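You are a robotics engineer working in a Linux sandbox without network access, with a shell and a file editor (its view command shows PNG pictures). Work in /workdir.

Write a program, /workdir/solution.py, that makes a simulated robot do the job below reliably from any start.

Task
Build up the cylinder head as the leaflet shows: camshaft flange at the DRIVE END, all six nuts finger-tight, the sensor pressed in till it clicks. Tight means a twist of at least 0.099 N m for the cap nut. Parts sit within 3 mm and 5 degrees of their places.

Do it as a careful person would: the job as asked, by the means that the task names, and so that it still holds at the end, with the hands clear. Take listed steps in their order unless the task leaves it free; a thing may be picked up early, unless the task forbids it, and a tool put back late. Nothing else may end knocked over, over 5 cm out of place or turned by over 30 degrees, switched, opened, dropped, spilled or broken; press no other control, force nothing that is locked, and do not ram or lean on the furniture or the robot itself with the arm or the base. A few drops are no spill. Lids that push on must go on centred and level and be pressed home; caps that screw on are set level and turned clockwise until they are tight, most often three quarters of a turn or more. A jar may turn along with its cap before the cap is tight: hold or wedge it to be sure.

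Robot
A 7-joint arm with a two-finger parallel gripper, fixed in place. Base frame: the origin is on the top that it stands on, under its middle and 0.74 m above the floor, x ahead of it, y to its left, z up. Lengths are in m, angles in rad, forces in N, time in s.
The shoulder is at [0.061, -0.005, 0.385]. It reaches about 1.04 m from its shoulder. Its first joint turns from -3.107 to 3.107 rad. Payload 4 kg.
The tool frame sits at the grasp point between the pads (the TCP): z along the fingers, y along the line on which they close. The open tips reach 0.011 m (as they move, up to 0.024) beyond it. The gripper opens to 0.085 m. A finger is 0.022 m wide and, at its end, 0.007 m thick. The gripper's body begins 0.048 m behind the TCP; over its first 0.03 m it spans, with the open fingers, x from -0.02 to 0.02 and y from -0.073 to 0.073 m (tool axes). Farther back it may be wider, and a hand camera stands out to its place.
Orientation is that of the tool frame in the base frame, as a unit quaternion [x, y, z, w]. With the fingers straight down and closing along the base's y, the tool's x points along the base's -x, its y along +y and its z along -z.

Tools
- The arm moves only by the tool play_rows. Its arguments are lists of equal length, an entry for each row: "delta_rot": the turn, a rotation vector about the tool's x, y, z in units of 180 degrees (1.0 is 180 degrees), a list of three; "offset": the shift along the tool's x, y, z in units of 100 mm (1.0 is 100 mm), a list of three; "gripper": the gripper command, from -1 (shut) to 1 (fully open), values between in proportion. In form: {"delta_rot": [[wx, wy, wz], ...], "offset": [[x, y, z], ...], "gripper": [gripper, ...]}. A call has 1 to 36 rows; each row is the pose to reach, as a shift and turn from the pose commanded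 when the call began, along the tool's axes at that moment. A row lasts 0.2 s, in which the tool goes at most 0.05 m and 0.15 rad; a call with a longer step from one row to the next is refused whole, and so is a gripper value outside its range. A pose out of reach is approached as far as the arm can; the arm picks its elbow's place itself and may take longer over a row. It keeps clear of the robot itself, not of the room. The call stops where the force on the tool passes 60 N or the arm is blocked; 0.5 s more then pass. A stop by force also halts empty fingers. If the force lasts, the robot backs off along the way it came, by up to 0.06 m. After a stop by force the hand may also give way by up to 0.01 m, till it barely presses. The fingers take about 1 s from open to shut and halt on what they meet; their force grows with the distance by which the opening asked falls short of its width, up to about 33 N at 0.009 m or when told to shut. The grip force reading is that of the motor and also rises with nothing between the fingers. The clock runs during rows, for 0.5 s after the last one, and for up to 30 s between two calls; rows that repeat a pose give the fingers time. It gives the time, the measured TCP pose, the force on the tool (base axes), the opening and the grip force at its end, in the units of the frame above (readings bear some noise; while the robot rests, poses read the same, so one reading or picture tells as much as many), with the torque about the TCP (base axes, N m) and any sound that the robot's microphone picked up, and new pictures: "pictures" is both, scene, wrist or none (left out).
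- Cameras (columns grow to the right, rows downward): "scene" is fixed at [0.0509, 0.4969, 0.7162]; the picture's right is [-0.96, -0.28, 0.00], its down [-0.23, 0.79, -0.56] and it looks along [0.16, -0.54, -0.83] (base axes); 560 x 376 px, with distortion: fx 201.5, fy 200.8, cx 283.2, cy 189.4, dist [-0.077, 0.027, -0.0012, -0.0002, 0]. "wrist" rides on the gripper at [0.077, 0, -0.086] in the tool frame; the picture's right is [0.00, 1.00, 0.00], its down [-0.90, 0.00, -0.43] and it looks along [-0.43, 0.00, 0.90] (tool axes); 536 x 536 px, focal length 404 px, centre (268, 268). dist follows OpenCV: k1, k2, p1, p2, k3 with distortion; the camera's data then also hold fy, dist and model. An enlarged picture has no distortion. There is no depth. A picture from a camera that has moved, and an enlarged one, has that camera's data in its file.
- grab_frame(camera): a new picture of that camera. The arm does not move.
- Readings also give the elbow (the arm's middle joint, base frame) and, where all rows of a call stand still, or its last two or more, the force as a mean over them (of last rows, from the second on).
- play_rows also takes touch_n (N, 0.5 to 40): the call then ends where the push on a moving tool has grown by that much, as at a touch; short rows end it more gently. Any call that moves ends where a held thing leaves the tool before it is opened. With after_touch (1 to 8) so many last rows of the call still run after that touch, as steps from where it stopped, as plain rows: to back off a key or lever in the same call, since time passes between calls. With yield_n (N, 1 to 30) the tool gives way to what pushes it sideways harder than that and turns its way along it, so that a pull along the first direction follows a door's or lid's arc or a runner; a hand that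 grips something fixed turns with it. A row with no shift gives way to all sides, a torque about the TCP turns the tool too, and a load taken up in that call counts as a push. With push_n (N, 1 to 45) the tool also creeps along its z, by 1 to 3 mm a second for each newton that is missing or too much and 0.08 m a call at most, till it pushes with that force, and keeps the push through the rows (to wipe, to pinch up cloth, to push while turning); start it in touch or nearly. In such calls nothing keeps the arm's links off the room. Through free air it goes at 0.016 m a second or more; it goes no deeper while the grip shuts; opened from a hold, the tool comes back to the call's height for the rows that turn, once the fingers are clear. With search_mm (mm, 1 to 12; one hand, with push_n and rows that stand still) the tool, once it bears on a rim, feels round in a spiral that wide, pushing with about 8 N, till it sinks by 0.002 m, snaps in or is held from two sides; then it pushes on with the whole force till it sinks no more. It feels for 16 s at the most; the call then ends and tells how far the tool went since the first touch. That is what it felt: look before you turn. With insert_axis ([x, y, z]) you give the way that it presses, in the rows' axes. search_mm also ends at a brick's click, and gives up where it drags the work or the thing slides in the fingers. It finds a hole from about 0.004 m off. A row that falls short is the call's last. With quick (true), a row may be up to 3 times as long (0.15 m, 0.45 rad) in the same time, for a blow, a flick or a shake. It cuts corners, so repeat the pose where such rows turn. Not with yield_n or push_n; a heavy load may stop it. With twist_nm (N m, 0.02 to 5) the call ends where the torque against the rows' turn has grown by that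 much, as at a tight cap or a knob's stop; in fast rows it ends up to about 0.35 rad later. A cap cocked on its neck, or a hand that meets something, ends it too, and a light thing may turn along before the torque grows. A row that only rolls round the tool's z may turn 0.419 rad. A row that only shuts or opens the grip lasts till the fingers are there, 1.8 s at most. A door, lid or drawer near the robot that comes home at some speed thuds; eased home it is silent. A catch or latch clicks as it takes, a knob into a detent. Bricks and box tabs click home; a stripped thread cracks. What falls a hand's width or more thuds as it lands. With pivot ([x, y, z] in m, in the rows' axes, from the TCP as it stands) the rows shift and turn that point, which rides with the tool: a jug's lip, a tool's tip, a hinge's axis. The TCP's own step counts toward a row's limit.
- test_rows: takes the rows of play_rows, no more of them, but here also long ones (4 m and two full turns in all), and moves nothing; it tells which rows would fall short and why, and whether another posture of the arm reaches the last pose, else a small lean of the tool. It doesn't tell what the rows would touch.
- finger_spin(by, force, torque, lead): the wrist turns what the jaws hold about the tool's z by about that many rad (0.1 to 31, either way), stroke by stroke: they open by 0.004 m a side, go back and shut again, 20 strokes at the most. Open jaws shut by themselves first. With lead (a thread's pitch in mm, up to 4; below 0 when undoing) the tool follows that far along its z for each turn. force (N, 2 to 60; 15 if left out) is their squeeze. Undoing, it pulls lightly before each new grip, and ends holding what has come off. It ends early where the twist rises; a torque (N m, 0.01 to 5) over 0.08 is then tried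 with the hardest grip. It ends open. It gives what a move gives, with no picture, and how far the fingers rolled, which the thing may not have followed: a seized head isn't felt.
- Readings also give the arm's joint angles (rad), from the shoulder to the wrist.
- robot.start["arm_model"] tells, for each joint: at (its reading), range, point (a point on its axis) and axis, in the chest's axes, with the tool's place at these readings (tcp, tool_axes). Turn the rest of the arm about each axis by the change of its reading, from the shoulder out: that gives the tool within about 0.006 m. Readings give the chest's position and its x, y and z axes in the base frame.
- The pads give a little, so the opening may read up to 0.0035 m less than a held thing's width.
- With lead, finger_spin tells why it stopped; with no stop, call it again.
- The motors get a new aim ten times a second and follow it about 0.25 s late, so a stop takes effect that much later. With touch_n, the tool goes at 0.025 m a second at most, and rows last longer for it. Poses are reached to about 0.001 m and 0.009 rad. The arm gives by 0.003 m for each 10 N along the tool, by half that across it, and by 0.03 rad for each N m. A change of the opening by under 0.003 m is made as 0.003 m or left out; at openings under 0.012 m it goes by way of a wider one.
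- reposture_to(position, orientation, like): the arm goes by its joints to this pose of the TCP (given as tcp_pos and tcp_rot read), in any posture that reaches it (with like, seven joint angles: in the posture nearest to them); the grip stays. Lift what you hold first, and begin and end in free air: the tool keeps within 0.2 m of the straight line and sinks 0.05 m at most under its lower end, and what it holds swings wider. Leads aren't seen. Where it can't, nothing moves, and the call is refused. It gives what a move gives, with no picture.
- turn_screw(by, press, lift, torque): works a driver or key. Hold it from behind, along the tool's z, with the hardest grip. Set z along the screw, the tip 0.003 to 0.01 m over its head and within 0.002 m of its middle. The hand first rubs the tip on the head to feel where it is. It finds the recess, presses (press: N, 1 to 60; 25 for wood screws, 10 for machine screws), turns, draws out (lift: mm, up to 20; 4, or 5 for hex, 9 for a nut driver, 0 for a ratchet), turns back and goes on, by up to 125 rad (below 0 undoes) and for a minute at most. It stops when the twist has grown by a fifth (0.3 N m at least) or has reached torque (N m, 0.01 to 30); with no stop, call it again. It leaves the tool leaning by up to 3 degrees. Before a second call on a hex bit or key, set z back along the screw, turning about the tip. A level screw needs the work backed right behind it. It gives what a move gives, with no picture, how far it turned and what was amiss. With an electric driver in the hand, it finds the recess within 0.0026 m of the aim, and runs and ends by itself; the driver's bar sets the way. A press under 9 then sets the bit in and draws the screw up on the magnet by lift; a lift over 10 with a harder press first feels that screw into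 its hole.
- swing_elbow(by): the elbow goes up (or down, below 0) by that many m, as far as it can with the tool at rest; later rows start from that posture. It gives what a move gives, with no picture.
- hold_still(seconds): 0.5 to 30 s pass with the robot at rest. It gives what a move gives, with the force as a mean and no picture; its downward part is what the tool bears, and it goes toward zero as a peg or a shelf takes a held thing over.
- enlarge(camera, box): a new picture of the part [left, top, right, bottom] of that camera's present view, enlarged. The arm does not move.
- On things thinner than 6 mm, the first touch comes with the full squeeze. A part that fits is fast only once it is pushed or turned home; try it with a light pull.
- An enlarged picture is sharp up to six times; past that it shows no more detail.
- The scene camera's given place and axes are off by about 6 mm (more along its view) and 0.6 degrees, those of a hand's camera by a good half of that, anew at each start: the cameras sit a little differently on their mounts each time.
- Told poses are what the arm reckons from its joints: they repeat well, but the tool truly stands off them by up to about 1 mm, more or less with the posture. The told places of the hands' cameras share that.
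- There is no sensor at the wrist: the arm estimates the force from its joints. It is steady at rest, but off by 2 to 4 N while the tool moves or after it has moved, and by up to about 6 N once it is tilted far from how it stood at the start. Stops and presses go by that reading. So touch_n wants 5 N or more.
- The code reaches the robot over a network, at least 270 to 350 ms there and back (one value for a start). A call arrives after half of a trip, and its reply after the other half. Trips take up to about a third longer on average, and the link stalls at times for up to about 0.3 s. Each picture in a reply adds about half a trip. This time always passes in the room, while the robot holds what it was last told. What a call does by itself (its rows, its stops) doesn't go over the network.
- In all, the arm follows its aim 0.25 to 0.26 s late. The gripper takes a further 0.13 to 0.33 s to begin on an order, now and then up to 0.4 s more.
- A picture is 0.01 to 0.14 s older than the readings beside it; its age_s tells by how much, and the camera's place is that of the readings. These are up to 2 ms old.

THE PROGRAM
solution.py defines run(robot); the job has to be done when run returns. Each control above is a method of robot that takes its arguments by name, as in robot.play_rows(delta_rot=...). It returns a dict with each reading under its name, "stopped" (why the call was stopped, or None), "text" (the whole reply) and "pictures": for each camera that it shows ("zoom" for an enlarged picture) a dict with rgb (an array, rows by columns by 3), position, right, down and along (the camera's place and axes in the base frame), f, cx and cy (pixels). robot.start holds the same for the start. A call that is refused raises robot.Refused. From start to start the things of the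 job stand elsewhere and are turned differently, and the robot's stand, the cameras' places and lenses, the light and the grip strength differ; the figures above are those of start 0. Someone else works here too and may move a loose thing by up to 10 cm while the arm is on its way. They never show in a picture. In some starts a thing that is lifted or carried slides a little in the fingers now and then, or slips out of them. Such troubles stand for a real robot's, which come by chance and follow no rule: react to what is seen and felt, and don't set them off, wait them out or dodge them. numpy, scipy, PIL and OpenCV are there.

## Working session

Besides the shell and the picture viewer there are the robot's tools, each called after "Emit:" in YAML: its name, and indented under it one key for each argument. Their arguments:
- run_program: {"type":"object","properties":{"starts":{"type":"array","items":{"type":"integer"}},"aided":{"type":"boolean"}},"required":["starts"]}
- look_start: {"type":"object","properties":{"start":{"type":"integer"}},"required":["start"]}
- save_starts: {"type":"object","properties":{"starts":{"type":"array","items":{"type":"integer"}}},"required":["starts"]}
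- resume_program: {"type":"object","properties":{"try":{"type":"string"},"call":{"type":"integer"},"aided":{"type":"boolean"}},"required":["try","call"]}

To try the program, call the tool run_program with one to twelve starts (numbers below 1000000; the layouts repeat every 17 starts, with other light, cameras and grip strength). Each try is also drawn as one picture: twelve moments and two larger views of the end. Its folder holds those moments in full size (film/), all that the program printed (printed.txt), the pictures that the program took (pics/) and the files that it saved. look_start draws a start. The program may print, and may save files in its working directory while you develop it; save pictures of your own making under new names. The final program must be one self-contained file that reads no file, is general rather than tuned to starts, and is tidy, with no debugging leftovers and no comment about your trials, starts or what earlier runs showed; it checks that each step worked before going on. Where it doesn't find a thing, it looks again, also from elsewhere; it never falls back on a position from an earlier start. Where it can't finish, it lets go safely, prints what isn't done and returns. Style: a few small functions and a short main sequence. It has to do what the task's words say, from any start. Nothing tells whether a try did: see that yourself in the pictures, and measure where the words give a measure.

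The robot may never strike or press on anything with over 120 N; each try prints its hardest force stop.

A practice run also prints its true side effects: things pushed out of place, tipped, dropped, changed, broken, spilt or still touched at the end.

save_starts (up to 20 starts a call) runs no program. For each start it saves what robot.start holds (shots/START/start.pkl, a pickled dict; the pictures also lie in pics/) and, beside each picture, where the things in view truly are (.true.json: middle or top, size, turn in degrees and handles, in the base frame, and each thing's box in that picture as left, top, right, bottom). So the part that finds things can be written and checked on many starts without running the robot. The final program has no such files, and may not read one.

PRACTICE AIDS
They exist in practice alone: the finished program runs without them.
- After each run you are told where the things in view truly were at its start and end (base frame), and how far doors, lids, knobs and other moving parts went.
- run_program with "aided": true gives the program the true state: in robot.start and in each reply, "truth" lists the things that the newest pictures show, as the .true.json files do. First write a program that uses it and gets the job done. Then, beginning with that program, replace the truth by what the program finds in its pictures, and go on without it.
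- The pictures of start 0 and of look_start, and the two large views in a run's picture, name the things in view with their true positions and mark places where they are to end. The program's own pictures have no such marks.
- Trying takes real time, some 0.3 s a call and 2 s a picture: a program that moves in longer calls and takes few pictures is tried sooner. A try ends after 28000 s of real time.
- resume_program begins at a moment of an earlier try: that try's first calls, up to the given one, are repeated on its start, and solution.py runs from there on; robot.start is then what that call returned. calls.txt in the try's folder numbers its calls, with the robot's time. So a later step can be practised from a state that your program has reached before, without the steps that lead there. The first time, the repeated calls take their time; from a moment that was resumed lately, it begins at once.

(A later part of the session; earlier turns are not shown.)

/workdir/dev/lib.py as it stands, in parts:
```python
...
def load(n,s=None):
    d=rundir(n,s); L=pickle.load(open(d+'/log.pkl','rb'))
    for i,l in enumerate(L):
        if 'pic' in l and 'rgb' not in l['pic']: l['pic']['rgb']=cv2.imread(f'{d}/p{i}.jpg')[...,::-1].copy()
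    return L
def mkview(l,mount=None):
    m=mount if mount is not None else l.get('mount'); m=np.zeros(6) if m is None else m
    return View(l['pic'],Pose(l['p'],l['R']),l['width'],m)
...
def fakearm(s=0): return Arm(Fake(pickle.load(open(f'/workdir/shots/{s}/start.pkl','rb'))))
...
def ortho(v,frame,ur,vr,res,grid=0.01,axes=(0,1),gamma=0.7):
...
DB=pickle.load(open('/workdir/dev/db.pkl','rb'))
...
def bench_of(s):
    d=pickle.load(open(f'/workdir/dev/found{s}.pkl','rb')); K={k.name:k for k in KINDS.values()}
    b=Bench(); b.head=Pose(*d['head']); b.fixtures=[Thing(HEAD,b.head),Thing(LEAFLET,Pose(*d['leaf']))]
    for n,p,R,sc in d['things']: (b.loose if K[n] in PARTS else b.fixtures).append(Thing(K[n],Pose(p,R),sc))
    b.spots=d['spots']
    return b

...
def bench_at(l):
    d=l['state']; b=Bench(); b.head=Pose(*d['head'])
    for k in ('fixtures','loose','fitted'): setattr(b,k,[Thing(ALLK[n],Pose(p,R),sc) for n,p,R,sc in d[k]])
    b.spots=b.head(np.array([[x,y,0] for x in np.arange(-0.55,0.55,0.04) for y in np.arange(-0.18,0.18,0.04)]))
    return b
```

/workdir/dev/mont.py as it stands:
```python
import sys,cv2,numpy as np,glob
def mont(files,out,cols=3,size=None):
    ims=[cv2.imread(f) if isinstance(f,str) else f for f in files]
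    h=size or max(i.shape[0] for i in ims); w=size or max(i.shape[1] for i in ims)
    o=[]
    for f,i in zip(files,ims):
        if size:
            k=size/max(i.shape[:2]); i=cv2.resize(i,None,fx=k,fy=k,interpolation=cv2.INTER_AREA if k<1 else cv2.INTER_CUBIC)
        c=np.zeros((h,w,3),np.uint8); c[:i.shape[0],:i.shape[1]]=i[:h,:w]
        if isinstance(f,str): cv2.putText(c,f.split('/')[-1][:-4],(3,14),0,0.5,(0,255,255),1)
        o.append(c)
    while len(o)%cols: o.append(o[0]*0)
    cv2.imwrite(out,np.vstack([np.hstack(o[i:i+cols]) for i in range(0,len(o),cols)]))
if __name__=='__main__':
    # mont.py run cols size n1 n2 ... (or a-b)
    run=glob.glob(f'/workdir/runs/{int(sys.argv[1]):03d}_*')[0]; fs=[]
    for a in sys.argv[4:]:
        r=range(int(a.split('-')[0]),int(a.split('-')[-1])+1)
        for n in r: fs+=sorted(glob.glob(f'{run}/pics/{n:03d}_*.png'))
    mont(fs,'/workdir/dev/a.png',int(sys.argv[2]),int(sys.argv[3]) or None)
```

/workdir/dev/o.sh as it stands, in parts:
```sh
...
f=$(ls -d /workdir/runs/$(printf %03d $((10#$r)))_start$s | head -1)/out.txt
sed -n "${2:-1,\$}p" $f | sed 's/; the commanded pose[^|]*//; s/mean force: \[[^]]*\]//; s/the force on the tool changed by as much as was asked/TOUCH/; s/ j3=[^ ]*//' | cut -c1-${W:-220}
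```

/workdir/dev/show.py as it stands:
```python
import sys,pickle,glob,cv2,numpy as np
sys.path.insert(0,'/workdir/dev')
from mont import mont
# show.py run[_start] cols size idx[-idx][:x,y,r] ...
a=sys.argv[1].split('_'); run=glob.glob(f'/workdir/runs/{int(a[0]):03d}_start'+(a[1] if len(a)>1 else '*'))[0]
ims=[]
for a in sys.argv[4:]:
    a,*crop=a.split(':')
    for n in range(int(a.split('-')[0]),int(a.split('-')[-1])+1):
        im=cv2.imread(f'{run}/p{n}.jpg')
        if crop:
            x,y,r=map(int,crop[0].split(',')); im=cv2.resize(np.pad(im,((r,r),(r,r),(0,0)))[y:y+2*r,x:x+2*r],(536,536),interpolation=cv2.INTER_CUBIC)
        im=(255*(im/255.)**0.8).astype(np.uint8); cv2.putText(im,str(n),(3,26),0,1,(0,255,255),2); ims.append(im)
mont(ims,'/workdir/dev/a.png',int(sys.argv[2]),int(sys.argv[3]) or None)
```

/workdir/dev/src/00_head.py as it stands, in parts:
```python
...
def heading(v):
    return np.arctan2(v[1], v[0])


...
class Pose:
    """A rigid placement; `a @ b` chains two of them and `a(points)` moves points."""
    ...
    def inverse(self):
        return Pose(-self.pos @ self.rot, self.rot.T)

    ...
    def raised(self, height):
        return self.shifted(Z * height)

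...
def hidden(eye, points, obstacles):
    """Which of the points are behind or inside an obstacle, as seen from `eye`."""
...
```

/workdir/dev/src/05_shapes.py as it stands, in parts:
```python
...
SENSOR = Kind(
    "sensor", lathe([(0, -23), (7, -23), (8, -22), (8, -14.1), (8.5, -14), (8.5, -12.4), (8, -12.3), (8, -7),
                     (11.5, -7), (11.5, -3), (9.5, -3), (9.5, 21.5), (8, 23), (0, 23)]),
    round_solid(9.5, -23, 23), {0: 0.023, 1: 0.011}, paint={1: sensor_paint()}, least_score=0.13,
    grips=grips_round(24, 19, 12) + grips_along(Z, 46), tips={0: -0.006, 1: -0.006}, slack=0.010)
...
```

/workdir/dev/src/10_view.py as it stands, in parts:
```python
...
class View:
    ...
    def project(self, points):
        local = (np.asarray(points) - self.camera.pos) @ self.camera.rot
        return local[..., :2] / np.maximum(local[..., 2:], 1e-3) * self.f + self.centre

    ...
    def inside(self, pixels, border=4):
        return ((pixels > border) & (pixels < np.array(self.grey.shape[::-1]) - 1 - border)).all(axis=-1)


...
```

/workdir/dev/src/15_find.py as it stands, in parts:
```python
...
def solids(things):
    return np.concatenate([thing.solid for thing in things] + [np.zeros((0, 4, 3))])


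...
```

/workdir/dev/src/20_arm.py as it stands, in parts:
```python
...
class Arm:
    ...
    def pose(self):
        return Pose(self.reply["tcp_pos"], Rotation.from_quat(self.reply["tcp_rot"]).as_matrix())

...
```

```bash
cd /workdir && grep -n -A26 -m1 'plan camshaft' runs/026_start2/out.txt | sed 's/; the commanded pose[^|]*//; s/the force on the tool changed by as much as was asked/TOUCH/' | cut -c1-200; echo; grep -B12 -A3 -m1 'out of reach; tr' runs/026_start1/out.txt | cut -c1-420; echo;  grep -B16 -A8 -m1 'held camshaft' runs/026_start2/out.txt | cut -c1-170
```

```text
49: plan camshaft q1 c13 w21 True True
50-  [44] move<travel  n7 t116 H[-36.8,-139.0,99.8] L23 F[2,2,3] w37.6 e-4 j7=1.2 
51-  [45] pic 18 look_at
52- look camshaft [np.float64(0.35)] [-0. -0.  1.  0.  0.  2.]
53-  [46] move<grasp  n1 t118 H[-31.1,-138.9,85.9] L23 F[0,2,2] w37.6 e-4 j7=1.2 
54-  [47] feel<grasp touch_n=8 n4 t121 H[-32.2,-139.2,46.0] L23 F[0,1,2] w37.6 e-4 j7=1.2 
55-  [48] grip<grasp  n1 t123 H[-31.4,-138.7,46.2] L23 F[0,1,2] w25.6 e-4 j7=1.2 mean force: [0.43, 1.42, 2.42]
56-  [49] grip<grasp  n1 t124 H[-31.4,-138.7,46.1] L23 F[0,2,2] w29.1 e-4 j7=1.2 mean force: [0.43, 1.48, 2.35]
57-  [50] feel<grasp touch_n=5 n2 t126 H[-37.2,-139.0,45.9] L23 F[2,2,2] w29.1 e-4 j7=1.2 stopped in row 2: TOUCH
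58-  [51] grip<grasp  n1 t128 H[-37.1,-138.6,45.8] L23 F[1,2,2] w25.6 e-4 j7=1.2 mean force: [1.28, 1.54, 1.67]
59-  [52] grip<grasp  n1 t129 H[-37.1,-138.7,45.8] L23 F[1,1,1] w37.1 e-4 j7=1.2 mean force: [1.22, 1.46, 1.47]
60-the fingers did not close well on the camshaft; trying again
61-  [53] fit_part<run  n2 t130 H[-37.0,-138.6,100.9] L22 F[1,1,2] w37.1 e-4 j7=1.2 
62- plan camshaft q1 c13 w21 True True
63-  [54] move<travel  n3 t132 H[-37.0,-138.7,100.8] L23 F[1,1,2] w37.1 e-4 j7=1.2 
64-  [55] pic 19 look_at
65- look camshaft [np.float64(0.34)] [ 0. -3.  2. -0.  0. -0.]
66-  [56] move<grasp  n1 t134 H[-34.6,-139.9,88.1] L23 F[1,1,2] w37.1 e-4 j7=1.2 
67-  [57] feel<grasp touch_n=8 n5 t136 H[-34.7,-139.4,47.7] L23 F[1,2,2] w37.1 e-4 j7=1.2 
68-  [58] grip<grasp  n1 t138 H[-34.1,-139.6,47.7] L23 F[2,3,3] w25.6 e-5 j7=1.2 mean force: [1.34, 2.55, 2.82]
69-  [59] grip<grasp  n1 t139 H[-34.8,-138.7,47.8] L23 F[2,2,2] w29.1 e-5 j7=1.2 mean force: [2.1, 2.1, 2.31]
70-  [60] feel<grasp touch_n=5 n2 t141 H[-42.1,-138.4,47.5] L23 F[2,2,2] w29.1 e-5 j7=1.2 stopped in row 2: TOUCH
71-  [61] grip<grasp  n1 t143 H[-42.0,-139.6,48.1] L22 F[4,2,1] w25.6 e-5 j7=1.2 mean force: [2.98, 2.02, 1.66]
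72-  [62] grip<grasp  n1 t144 H[-41.9,-138.4,47.9] L22 F[1,2,1] w37.1 e-5 j7=1.2 mean force: [2.26, 2.11, 0.93]
73-the fingers did not close well on the camshaft; trying again
74-  [63] fit_part<run  n2 t145 H[-42.3,-139.5,103.8] L22 F[2,2,2] w37.1 e-5 j7=1.2 
75- plan camshaft q1 c13 w21 True True

  [237] move<travel  n15 t461 H[-0.0,-0.8,211.4] L0 F[3,0,-2] w72.0 e6 j7=-2.0 
  [238] pic 42 insert
 held bearing cap 0.68 [ -0.2   0.3   0.5   1.4 -10.2  -0.8]
  [239] move<insert  n1 t463 H[-0.6,-0.1,199.5] L1 F[0,-1,-1] w72.0 e6 j7=-1.9 
  [240] feel<insert touch_n=6 n5 t466 H[0.1,-0.3,157.0] L1 F[2,-1,0] w72.0 e5 j7=-1.8 stopped in row 5: the force on the tool changed by as much as was asked; the commanded pose now lies on the row's line, as far along as the tool got
 left -0.2
  [241] grip<release  n1 t467 H[0.1,-0.3,156.9] L1 F[2,-1,0] w82.0 e5 j7=-1.8 mean force: [1.99, -0.85, -0.2]
  [242] move<release  n2 t469 H[0.5,0.2,212.2] L1 F[2,-2,1] w82.0 e6 j7=-2.0 
  [243] pic 43 inspect
 seated bearing cap 0.58 -0.3 0.62 [ 0.2  0.4  0.7 12.2 -8.4 -1.9]
 plan bearing cap q0 c10 w72 True True
  [244] move<travel  n19 t474 H[276.1,106.2,169.7] L18 F[2,-1,1] w85.2 e25 j7=-3.1 out of reach, approached as far as the arm can: row 14 (row 14: joint 7 at its end (1 is at the shoulder); short by 0.014 m and 0.035 rad)
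out of reach; trying again
  [245] raise_elbow<fit_part swing_elbow [1.9,1.4,1.6,1.6,1.6,-1.9,-3.1] t475 H[275.9,106.1,170.0] L18 F[2,-1,2] w85.2 e25 j7=-3.1 out of reach, approached as far as the arm can: row 1
  [246] raise_elbow<fit_part swing_elbow [1.9,1.4,1.6,1.6,1.6,-1.9,-3.1] t476 H[275.9,106.0,169.9] L18 F[2,-1,2] w85.2 e25 j7=-3.1 out of reach, approached as far as the arm can: row 1
  [247] raise_elbow<fit_part swing_elbow [1.9,1.4,1.6,1.6,1.6,-1.9,-3.1] t478 H[275.9,106.0,170.0] L18 F[2,-1,2] w85.2 e25 j7=-3.1 out of reach, approached as far as the arm can: row 1

  [183] grip<grasp  n1 t338 H[-57.0,-136.8,48.4] L15 F[0,1,3] w25.6 e-6 j7=1.1 mean force: [0.34, 1.15, 2.4]
  [184] grip<grasp  n1 t339 H[-57.0,-136.7,48.3] L15 F[0,1,2] w37.1 e-6 j7=1.1 mean force: [-0.06, 0.99, 2.67]
the fingers did not close well on the camshaft; trying again
  [185] fit_part<run  n2 t340 H[-57.2,-135.9,104.0] L15 F[1,1,1] w37.1 e-6 j7=1.1 
 plan camshaft q1 c14 w21 True True
  [186] move<travel  n3 t342 H[-54.5,-138.3,103.8] L22 F[1,1,2] w37.1 e-6 j7=1.1 
  [187] pic 32 look_at
 look camshaft [np.float64(0.33)] [ 0. -0. -0. -0. -0. -1.]
  [188] move<grasp  n1 t344 H[-50.1,-138.9,88.7] L22 F[2,1,2] w37.1 e-6 j7=1.1 
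  [189] feel<grasp touch_n=8 n5 t346 H[-50.1,-138.9,48.6] L22 F[2,1,1] w37.1 e-6 j7=1.1 
  [190] grip<grasp  n1 t348 H[-50.1,-138.9,48.7] L23 F[1,2,1] w25.6 e-6 j7=1.1 mean force: [1.37, 1.61, 1.13]
  [191] grip<grasp  n1 t350 H[-50.2,-138.9,48.7] L23 F[1,2,1] w29.1 e-6 j7=1.1 mean force: [1.21, 1.84, 0.85]
  [192] feel<grasp touch_n=5 n2 t351 H[-57.6,-138.7,48.4] L23 F[2,3,1] w29.1 e-6 j7=1.1 stopped in row 2: the force on the tool changed by as much as was asked; the comma
  [193] grip<grasp  n1 t353 H[-57.6,-138.8,48.5] L23 F[2,2,3] w21.1 e-6 j7=1.1 mean force: [2.1, 2.45, 1.79]
  [194] move<travel  n15 t356 H[-21.9,0.6,209.2] L0 F[1,0,-7] w21.1 e-4 j7=0.7 
  [195] pic 33 insert
 held camshaft 0.39 [ 0.2  0.   1.6  0.1 14.9 -1.2]
  [196] move<insert  n1 t358 H[-22.0,0.4,199.5] L1 F[1,2,-10] w21.1 e-4 j7=0.6 
  [197] feel<insert touch_n=6 n6 t362 H[-21.6,0.3,146.4] L0 F[0,1,-8] w21.1 e-3 j7=0.5 stopped in row 6: the force on the tool changed by as much as was asked; the comman
 left 0.7
  [198] grip<release  n1 t364 H[-21.9,0.3,145.2] L0 F[1,0,-2] w29.1 e-3 j7=0.5 mean force: [-0.13, -0.27, -1.71]
  [199] move<release  n2 t365 H[-21.8,0.6,197.9] L1 F[0,0,-10] w30.1 e-4 j7=0.6 
  [200] pic 34 inspect
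 seated camshaft 0.11 -1.0 0.13 [-0.4  0.5  0.6 -4.6  0.9  4.6]
the camshaft is not in its place; trying again
```

```bash
cd /workdir && awk '/plan bearing cap q0 c1 w72/{f=1} f{print; n++} n>75{exit}' runs/026_start1/out.txt | sed 's/; the commanded pose[^|]*//; s/mean force: \[[^]]*\]//; s/the force on the tool changed by as much as was asked/TOUCH/' | grep -v 'grip<\|pic' | cut -c1-160; python3 dev/show.py 26_2 2 536 33 34
```

```text
 plan bearing cap q0 c1 w72 True True
  [180] move<travel  n17 t332 H[325.4,-84.3,81.7] L1 F[2,0,-1] w85.2 e3 j7=-1.1 
 look bearing cap [np.float64(0.77), np.float64(0.77)] [ 0. -0.  0. -0.  0.  3.]
  [182] move<grasp  n1 t334 H[325.0,-83.4,67.2] L0 F[1,-1,-1] w85.2 e3 j7=-1.1 
  [183] feel<grasp touch_n=8 n4 t337 H[325.1,-83.4,27.3] L0 F[2,0,1] w85.2 e3 j7=-1.1 
  [185] move<travel  n25 t342 H[212.8,-96.4,149.2] L0 F[3,-2,0] w22.0 e1 j7=-0.6 stopped in row 8: the held thing left the tool
the bearing cap slipped out of the fingers; trying again
  [186] fit_part<run  n2 t343 H[212.7,-95.4,204.1] L0 F[2,-1,-1] w0.0 e1 j7=-0.7 
  [187] move<travel  n9 t346 H[265.2,-79.2,229.3] L26 F[2,-1,-2] w85.2 e-2 j7=-0.2 
  [189] move<travel  n6 t349 H[108.8,-73.6,229.6] L25 F[1,0,-1] w85.2 e-1 j7=-0.2 
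  [191] move<travel  n5 t351 H[188.6,-135.0,229.0] L25 F[2,0,0] w85.2 e-2 j7=-0.1 
 plan bearing cap q1 c11 w72 True False
  [193] move<travel  n9 t358 H[232.1,-84.6,79.1] L30 F[1,0,0] w85.2 e-2 j7=-0.1 
 look bearing cap [np.float64(0.69), np.float64(0.69)] [0. 0. 1. 0. 0. 2.]
  [195] move<grasp  n1 t360 H[232.7,-85.3,65.1] L30 F[0,1,-1] w85.2 e-2 j7=-0.1 
  [196] feel<grasp touch_n=8 n5 t362 H[232.3,-85.0,23.7] L30 F[1,0,0] w85.2 e-2 j7=-0.1 
  [198] move<travel  n25 t371 H[297.2,-170.4,47.0] L30 F[2,1,0] w72.4 e-6 j7=-1.4 
  [199] feel<set_aside touch_n=6 n3 t373 H[296.8,-169.9,26.8] L30 F[2,-1,1] w72.4 e-8 j7=-1.4 stopped in row 3: TOUCH
  [201] move<release  n2 t377 H[297.7,-169.3,82.5] L30 F[4,-1,-1] w82.0 e-4 j7=-1.5 
 plan bearing cap q1 c1 w22 True False
  [202] move<travel  n36 t386 H[296.4,-189.8,89.0] L0 F[2,0,0] w37.6 e-10 j7=1.8 
  [203] raise_elbow<travel swing_elbow [0.8,1.2,-0.3,1.0,0.3,1.0,2.0] t388 H[296.2,-189.9,89.1] L0 F[2,0,0] w37.6 e-6 j7=1.9 out of reach, approached as far as 
 look bearing cap [np.float64(0.74), np.float64(0.74)] [-0. -1. -1. -1. -5. -9.]
  [205] move<grasp  n1 t390 H[294.8,-190.4,73.1] L1 F[0,0,0] w37.6 e-6 j7=1.9 
  [206] feel<grasp touch_n=8 n5 t392 H[295.0,-190.1,32.9] L0 F[3,1,0] w37.6 e-6 j7=1.9 
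  [208] move<travel  n15 t398 H[298.6,-148.3,55.5] L0 F[3,-2,1] w22.0 e-0 j7=0.5 
  [209] feel<set_aside touch_n=6 n3 t400 H[298.2,-148.3,32.6] L0 F[2,-3,1] w22.0 e-0 j7=0.5 stopped in row 3: TOUCH
  [211] move<release  n2 t403 H[297.8,-147.5,87.4] L0 F[2,0,-1] w32.4 e-0 j7=0.5 
 plan bearing cap q1 c0 w22 True False
  [212] move<travel  n3 t405 H[298.3,-147.8,87.7] L0 F[2,0,0] w38.4 e-0 j7=0.5 
 look bearing cap [np.float64(0.77), np.float64(0.77)] [ 1.  0.  1.  1.  1. -0.]
  [214] move<grasp  n1 t407 H[298.1,-149.0,73.3] L0 F[2,0,0] w38.4 e-0 j7=0.5 
  [215] feel<grasp touch_n=8 n4 t410 H[298.6,-149.2,33.2] L0 F[2,-1,1] w38.4 e-0 j7=0.5 
  [217] move<travel  n6 t414 H[302.7,-158.7,55.1] L0 F[2,0,0] w22.0 e1 j7=0.1 
  [218] feel<set_aside touch_n=6 n3 t416 H[302.5,-157.7,33.2] L0 F[2,0,0] w22.0 e1 j7=0.1 stopped in row 3: TOUCH
  [220] move<release  n2 t419 H[302.0,-157.8,87.9] L0 F[1,-1,-1] w32.4 e1 j7=0.1 
 plan bearing cap q1 c18 w72 True False
  [221] move<travel  n14 t423 H[317.7,-171.4,80.5] L30 F[1,0,0] w85.2 e1 j7=-1.1 
 look bearing cap [np.float64(0.74), np.float64(0.74)] [-0. -0. -0.  1. -2.  9.]
  [223] move<grasp  n1 t425 H[317.4,-170.6,66.5] L30 F[2,0,0] w85.2 e1 j7=-1.0 
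  [224] feel<grasp touch_n=8 n5 t428 H[317.2,-170.6,25.8] L30 F[2,-1,0] w85.2 e1 j7=-1.0 
  [226] move<travel  n21 t435 H[306.4,-151.4,37.3] L60 F[3,-1,-1] w72.0 e-26 j7=1.6 
  [227] raise_elbow<travel swing_elbow [0.5,1.3,-0.1,1.7,1.1,-0.9,-0.1] t440 H[306.6,-150.6,36.8] L60 F[3,0,0] w72.0 e-3 j7=-0.1 out of reach, approached as far
  [228] feel<set_aside touch_n=6 n3 t442 H[306.4,-150.6,20.8] L60 F[3,-1,0] w72.0 e-3 j7=-0.1 stopped in row 3: TOUCH
  [230] move<release  n2 t445 H[306.0,-150.3,75.4] L60 F[2,-1,-1] w82.0 e-3 j7=-0.1 
 plan bearing cap q0 c0 w72 True True
  [231] move<travel  n10 t448 H[318.6,-150.3,88.7] L0 F[1,0,1] w85.2 e11 j7=-2.1 
  [232] raise_elbow<travel swing_elbow [1.0,1.1,0.2,1.0,3.0,-1.0,-2.4] t451 H[318.8,-150.5,88.9] L0 F[0,-1,2] w85.2 e2 j7=-2.4 out of reach, approached as far a
 look bearing cap [np.float64(0.72), np.float64(0.71)] [ 0.  0. -5. -0. -0. 14.]
  [234] move<grasp  n1 t453 H[318.6,-150.7,69.3] L0 F[1,0,1] w85.2 e3 j7=-2.4 
  [235] feel<grasp touch_n=8 n5 t455 H[318.4,-150.7,29.0] L0 F[2,-2,0] w85.2 e6 j7=-2.3 
  [237] move<travel  n15 t461 H[-0.0,-0.8,211.4] L0 F[3,0,-2] w72.0 e6 j7=-2.0 
 held bearing cap 0.68 [ -0.2   0.3   0.5   1.4 -10.2  -0.8]
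  [239] move<insert  n1 t463 H[-0.6,-0.1,199.5] L1 F[0,-1,-1] w72.0 e6 j7=-1.9 
  [240] feel<insert touch_n=6 n5 t466 H[0.1,-0.3,157.0] L1 F[2,-1,0] w72.0 e5 j7=-1.8 stopped in row 5: TOUCH
 left -0.2
```

View /workdir/dev/a.png

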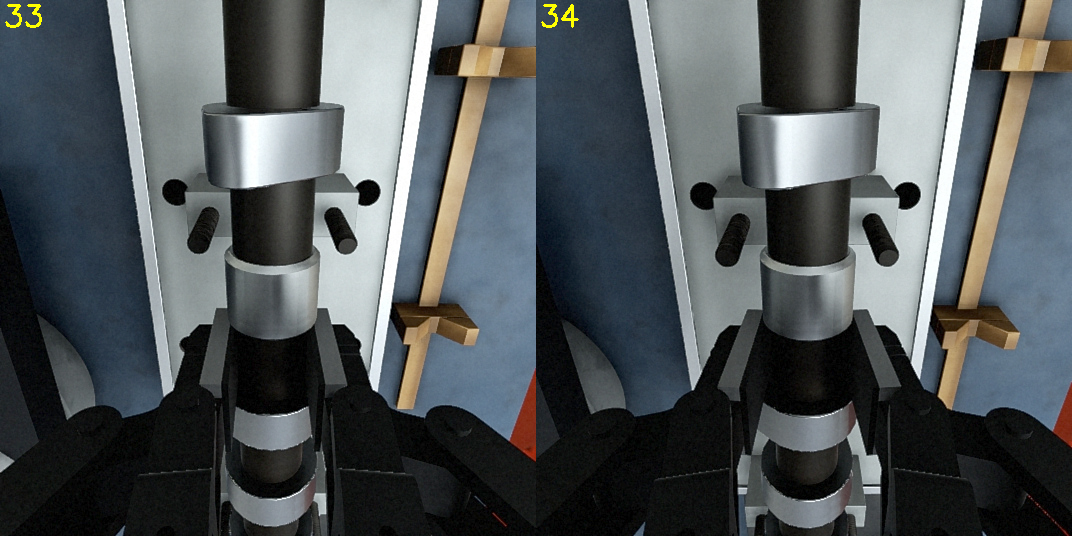

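```bash
cd /workdir && awk '/no room to take/{f=1} f{print; n++} n>32{exit}' runs/026_start12/out.txt | sed 's/; the commanded pose[^|]*//; s/mean force: \[[^]]*\]//; s/the force on the tool changed by as much as was asked/TOUCH/' | cut -c1-160; grep -A3 -m1 'left 0.7' runs/026_start13/out.txt | cut -c1-120;  grep -A2 'left 0.7' runs/026_start1/out.txt | cut -c1-120; python3 - <<'EOF'
exec(open('/workdir/dev/lib.py').read())
for s in (2,12):
    h=Pose(*DB[s]['head']); b=bench_of(s)
    for t in DB[s]['T']:
        if 'sensor' in t['name']: print(s,t['name'],(b.head.inverse()(t['centre'])*1000).round(),t['yaw']-np.degrees(heading(b.head.rot[:,0])),t['tilt'])
    for t in b.loose:
        if t.kind is SENSOR: print('  found',(b.head.inverse()(t.pose.pos)*1000).round(),np.degrees(heading(b.head.rot.T@t.pose.rot[:,2])),t.score)
EOF
```

```text
there is no room to take the sensor; trying again
  [243] raise_elbow<fit_part swing_elbow [-0.2,0.2,0.6,2.4,-0.2,0.6,0.0] t592 H[-188.3,26.2,235.7] L0 F[0,0,0] w22.4 e3 j7=0.0 out of reach, approached as far a
  [244] fit_part<run  n2 t593 H[-188.1,26.7,290.5] L0 F[0,0,0] w22.4 e0 j7=-0.1 
  [245] move<travel  n5 t596 H[-142.3,-39.3,230.9] L13 F[1,1,1] w85.3 e3 j7=0.3 
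  [246] pic 38 view_from_above
  [247] move<travel  n6 t598 H[-312.4,-38.4,231.3] L12 F[1,1,0] w85.3 e4 j7=0.4 
  [248] pic 39 view_from_above
  [249] move<travel  n5 t601 H[-228.1,-100.4,230.7] L13 F[0,0,-1] w85.3 e4 j7=0.4 
  [250] pic 40 view_from_above
 plan sensor q0 c4 w19 True True
  [251] move<travel  n5 t612 H[-338.5,-49.1,197.7] L0 F[0,0,2] w34.8 e7 j7=0.5 
  [252] pic 41 look_at
 look sensor [np.float64(0.1), np.float64(0.33)] [  3. -16.  -1.   0.   0.  35.]
 plan sensor q0 c4 w19 True True
  [253] move<travel  n3 t615 H[-345.4,-63.3,196.3] L0 F[0,1,0] w34.8 e8 j7=0.5 
  [254] pic 42 look_at
 look sensor [np.float64(0.34), np.float64(0.31)] [-0. -2.  3.  0. -0.  8.]
  [255] move<grasp  n1 t617 H[-347.5,-63.8,184.3] L0 F[0,1,1] w34.8 e8 j7=0.5 
  [256] feel<grasp touch_n=8 n4 t619 H[-347.1,-64.0,144.4] L0 F[0,0,2] w34.8 e7 j7=0.6 
  [257] grip<grasp  n1 t621 H[-347.2,-64.0,144.5] L0 F[0,0,2] w0.0 e7 j7=0.6 
  [258] grip<grasp  n1 t622 H[-347.2,-64.0,144.5] L0 F[0,0,2] w34.8 e7 j7=0.6 
the fingers did not close well on the sensor; trying again
  [259] fit_part<run  n2 t624 H[-347.7,-64.4,199.7] L0 F[0,1,0] w34.8 e7 j7=0.5 
 plan sensor q0 c3 w19 True True
  [260] move<travel  n4 t626 H[-348.2,-64.3,200.3] L0 F[0,1,-1] w34.8 e6 j7=0.7 
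  [261] pic 43 look_at
 look sensor [np.float64(0.32), np.float64(0.31)] [ 3.  3.  2.  0.  0. 13.]
  [262] move<grasp  n1 t628 H[-343.6,-64.0,186.5] L0 F[1,-1,2] w34.8 e6 j7=0.7 
  [263] feel<grasp touch_n=8 n4 t630 H[-343.6,-63.1,146.6] L0 F[1,0,0] w34.8 e6 j7=0.8 
  [264] grip<grasp  n1 t632 H[-343.4,-64.0,146.7] L0 F[-1,0,0] w0.0 e6 j7=0.8 
  [265] grip<grasp  n1 t633 H[-343.4,-64.0,146.7] L0 F[-1,0,0] w34.8 e6 j7=0.8 
the fingers did not close well on the sensor; trying again
  [266] fit_part<run  n2 t635 H[-343.4,-64.4,202.0] L0 F[-1,0,-2] w34.8 e7 j7=0.7 
 left 0.7
  [206] grip<release  n1 t345 H[-21.7,0.4,144.0] L0 F[0,-1,-2] w30.4 e-2 j7=0.8 mean force: [-0.6, -0.52, -2.97]
  [207] move<release  n2 t347 H[-21.7,0.6,200.6] L1 F[1,1,1] w30.8 e-2 j7=0.8 
  [208] pic 35 inspect
 left 0.7
  [177] grip<release  n1 t324 H[-21.5,0.5,145.2] L0 F[2,-1,-3] w29.6 e-3 j7=0.5 mean force: [1.72, -1.53, -3.13]
  [178] move<release  n2 t326 H[-21.5,0.8,200.8] L1 F[1,1,2] w30.8 e-4 j7=0.6 
  found [-55.  82.   8.] 178.36186363178953 0.15850541459542736
  found [-223.  -19.   14.] -91.97267746661619 0.24024053864396616
```

```bash
cd /workdir && python3 dev/show.py 26_12 3 450 38 39 40 42 39:268,150,90 40:268,268,90
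```

```text
(no output)
```

View /workdir/dev/a.png

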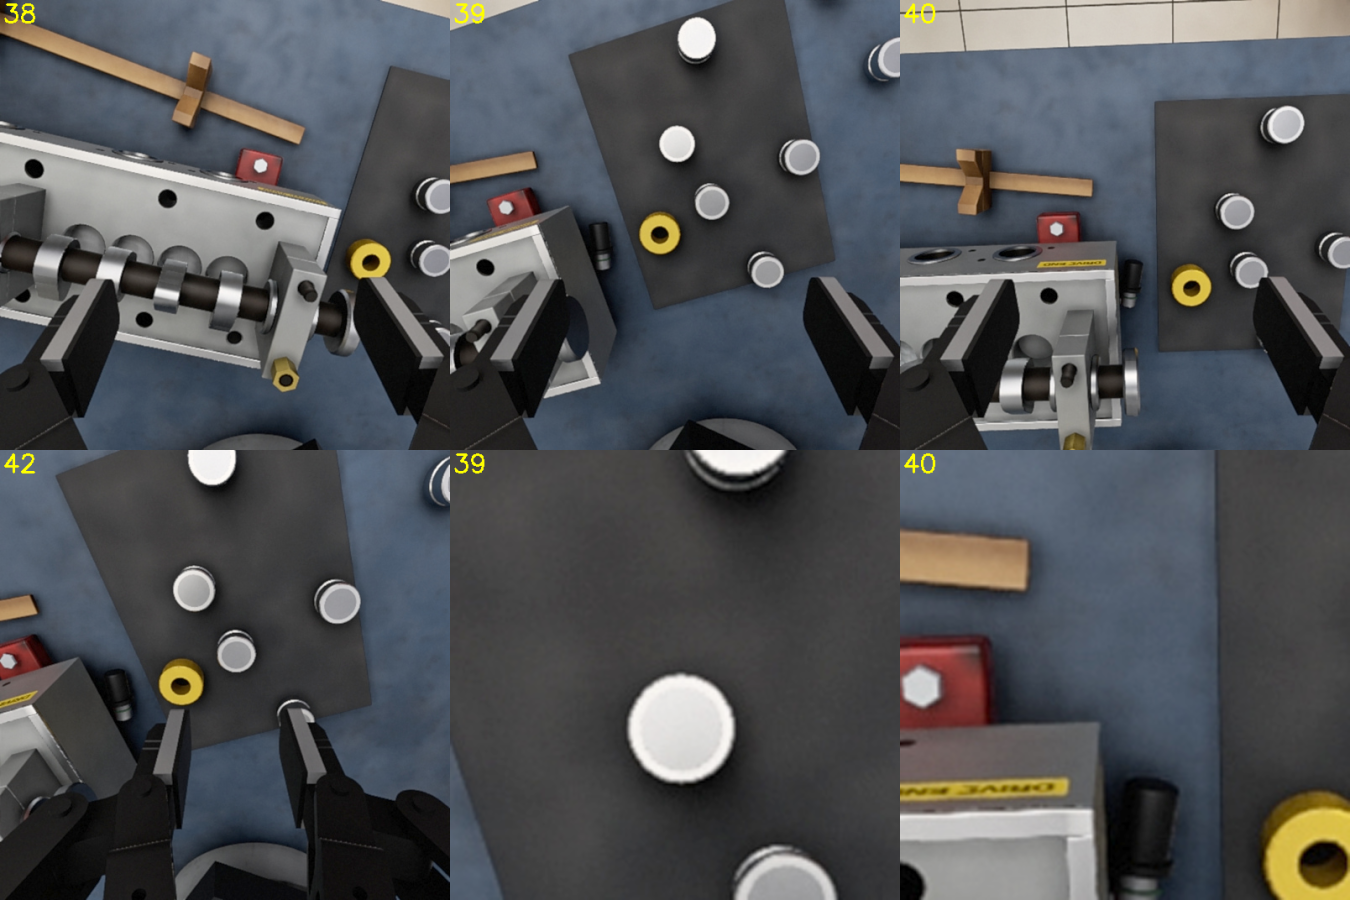

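```bash
cd /workdir && grep -h 'sensor' runs/025_start3/out.txt runs/026_start13/out.txt | cut -c1-130; python3 - <<'EOF'
exec(open('/workdir/dev/lib.py').read())
L=load(26,2); b=bench_at(L[20]); s=[t for t in b.loose if t.kind is SENSOR][0]
print((b.head.inverse()(s.pose.pos)*1000).round(),np.degrees(heading(b.head.rot.T@s.pose.rot[:,2])),s.score)
ims=[]
for i,l in enumerate(L[:-1]):
    v=mkview(l,L[-1]['mount']); p=np.array([0.194,0.156,0.02])
    if v.inside(v.project(p),30) and not hidden(v.camera.pos,p[None],np.concatenate([v.fingers,solids(b.fixtures[:1])]))[0]:
        print(i,v.project(p).round(),np.linalg.norm(v.camera.pos-p).round(2)); ims.append(ortho(v,b.head.raised(0.011),(-0.12,0.02),(0.03,0.15),0.0004,0.02,gamma=0.5))
ims=ims[:6]+[ims[0]*0]*(6-len(ims[:6]))
cv2.imwrite('dev/a.png',np.vstack([np.hstack(ims[:3]),np.hstack(ims[3:])]))
print(fakearm(2).robot.start['arm_model']['range'], fakearm(2).shoulder)
EOF
```

```text
the sensor slipped out of the fingers; trying again
 held sensor 0.24 [-0.2 -0.  -2.2 -1.4 -2.2 -2.2]
 held sensor 0.33 [ 0.6  0.1 -1.  -5.6  1.1  0.2]
 seated sensor 0.51 [-0.1 -0.   0.2  2.3 -5.8 -1.3] 0.53 [-0.3 -0.5 -1.  -0.   0.  -0.7]
 plan sensor q0 c5 w19 True True
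 look sensor [np.float64(0.51)] [ 0.  1. -2.  0. -0. 10.]
 held sensor 0.24 [ 0.2 -0.  -1.  -0.1  6.6 -0. ]
 seated sensor 0.46 0.6 0.46 [ 0.3 -0.4 -0.7  2.7  6.5 22. ]
 seated sensor 0.49 0.3 0.52 [ -1.   -0.   -2.3   4.1   2.4 -20.6]
[-54.  83.   9.] 178.89354235568763 0.16588749278887088
3 [184.  79.] 0.37
7 [184. 445.] 0.56
14 [367. 396.] 0.46
45 [367. 396.] 0.46
53 [368. 398.] 0.46
61 [366. 397.] 0.46
[[-3.05433, 3.05433], [-2.19911, 2.19911], [-3.05433, 3.05433], [0.03491, 2.53073], [-3.05433, 3.05433], [-2.04204, 2.04204], [-3.05433, 3.05433]] [0.0598 0.     0.3848]
```

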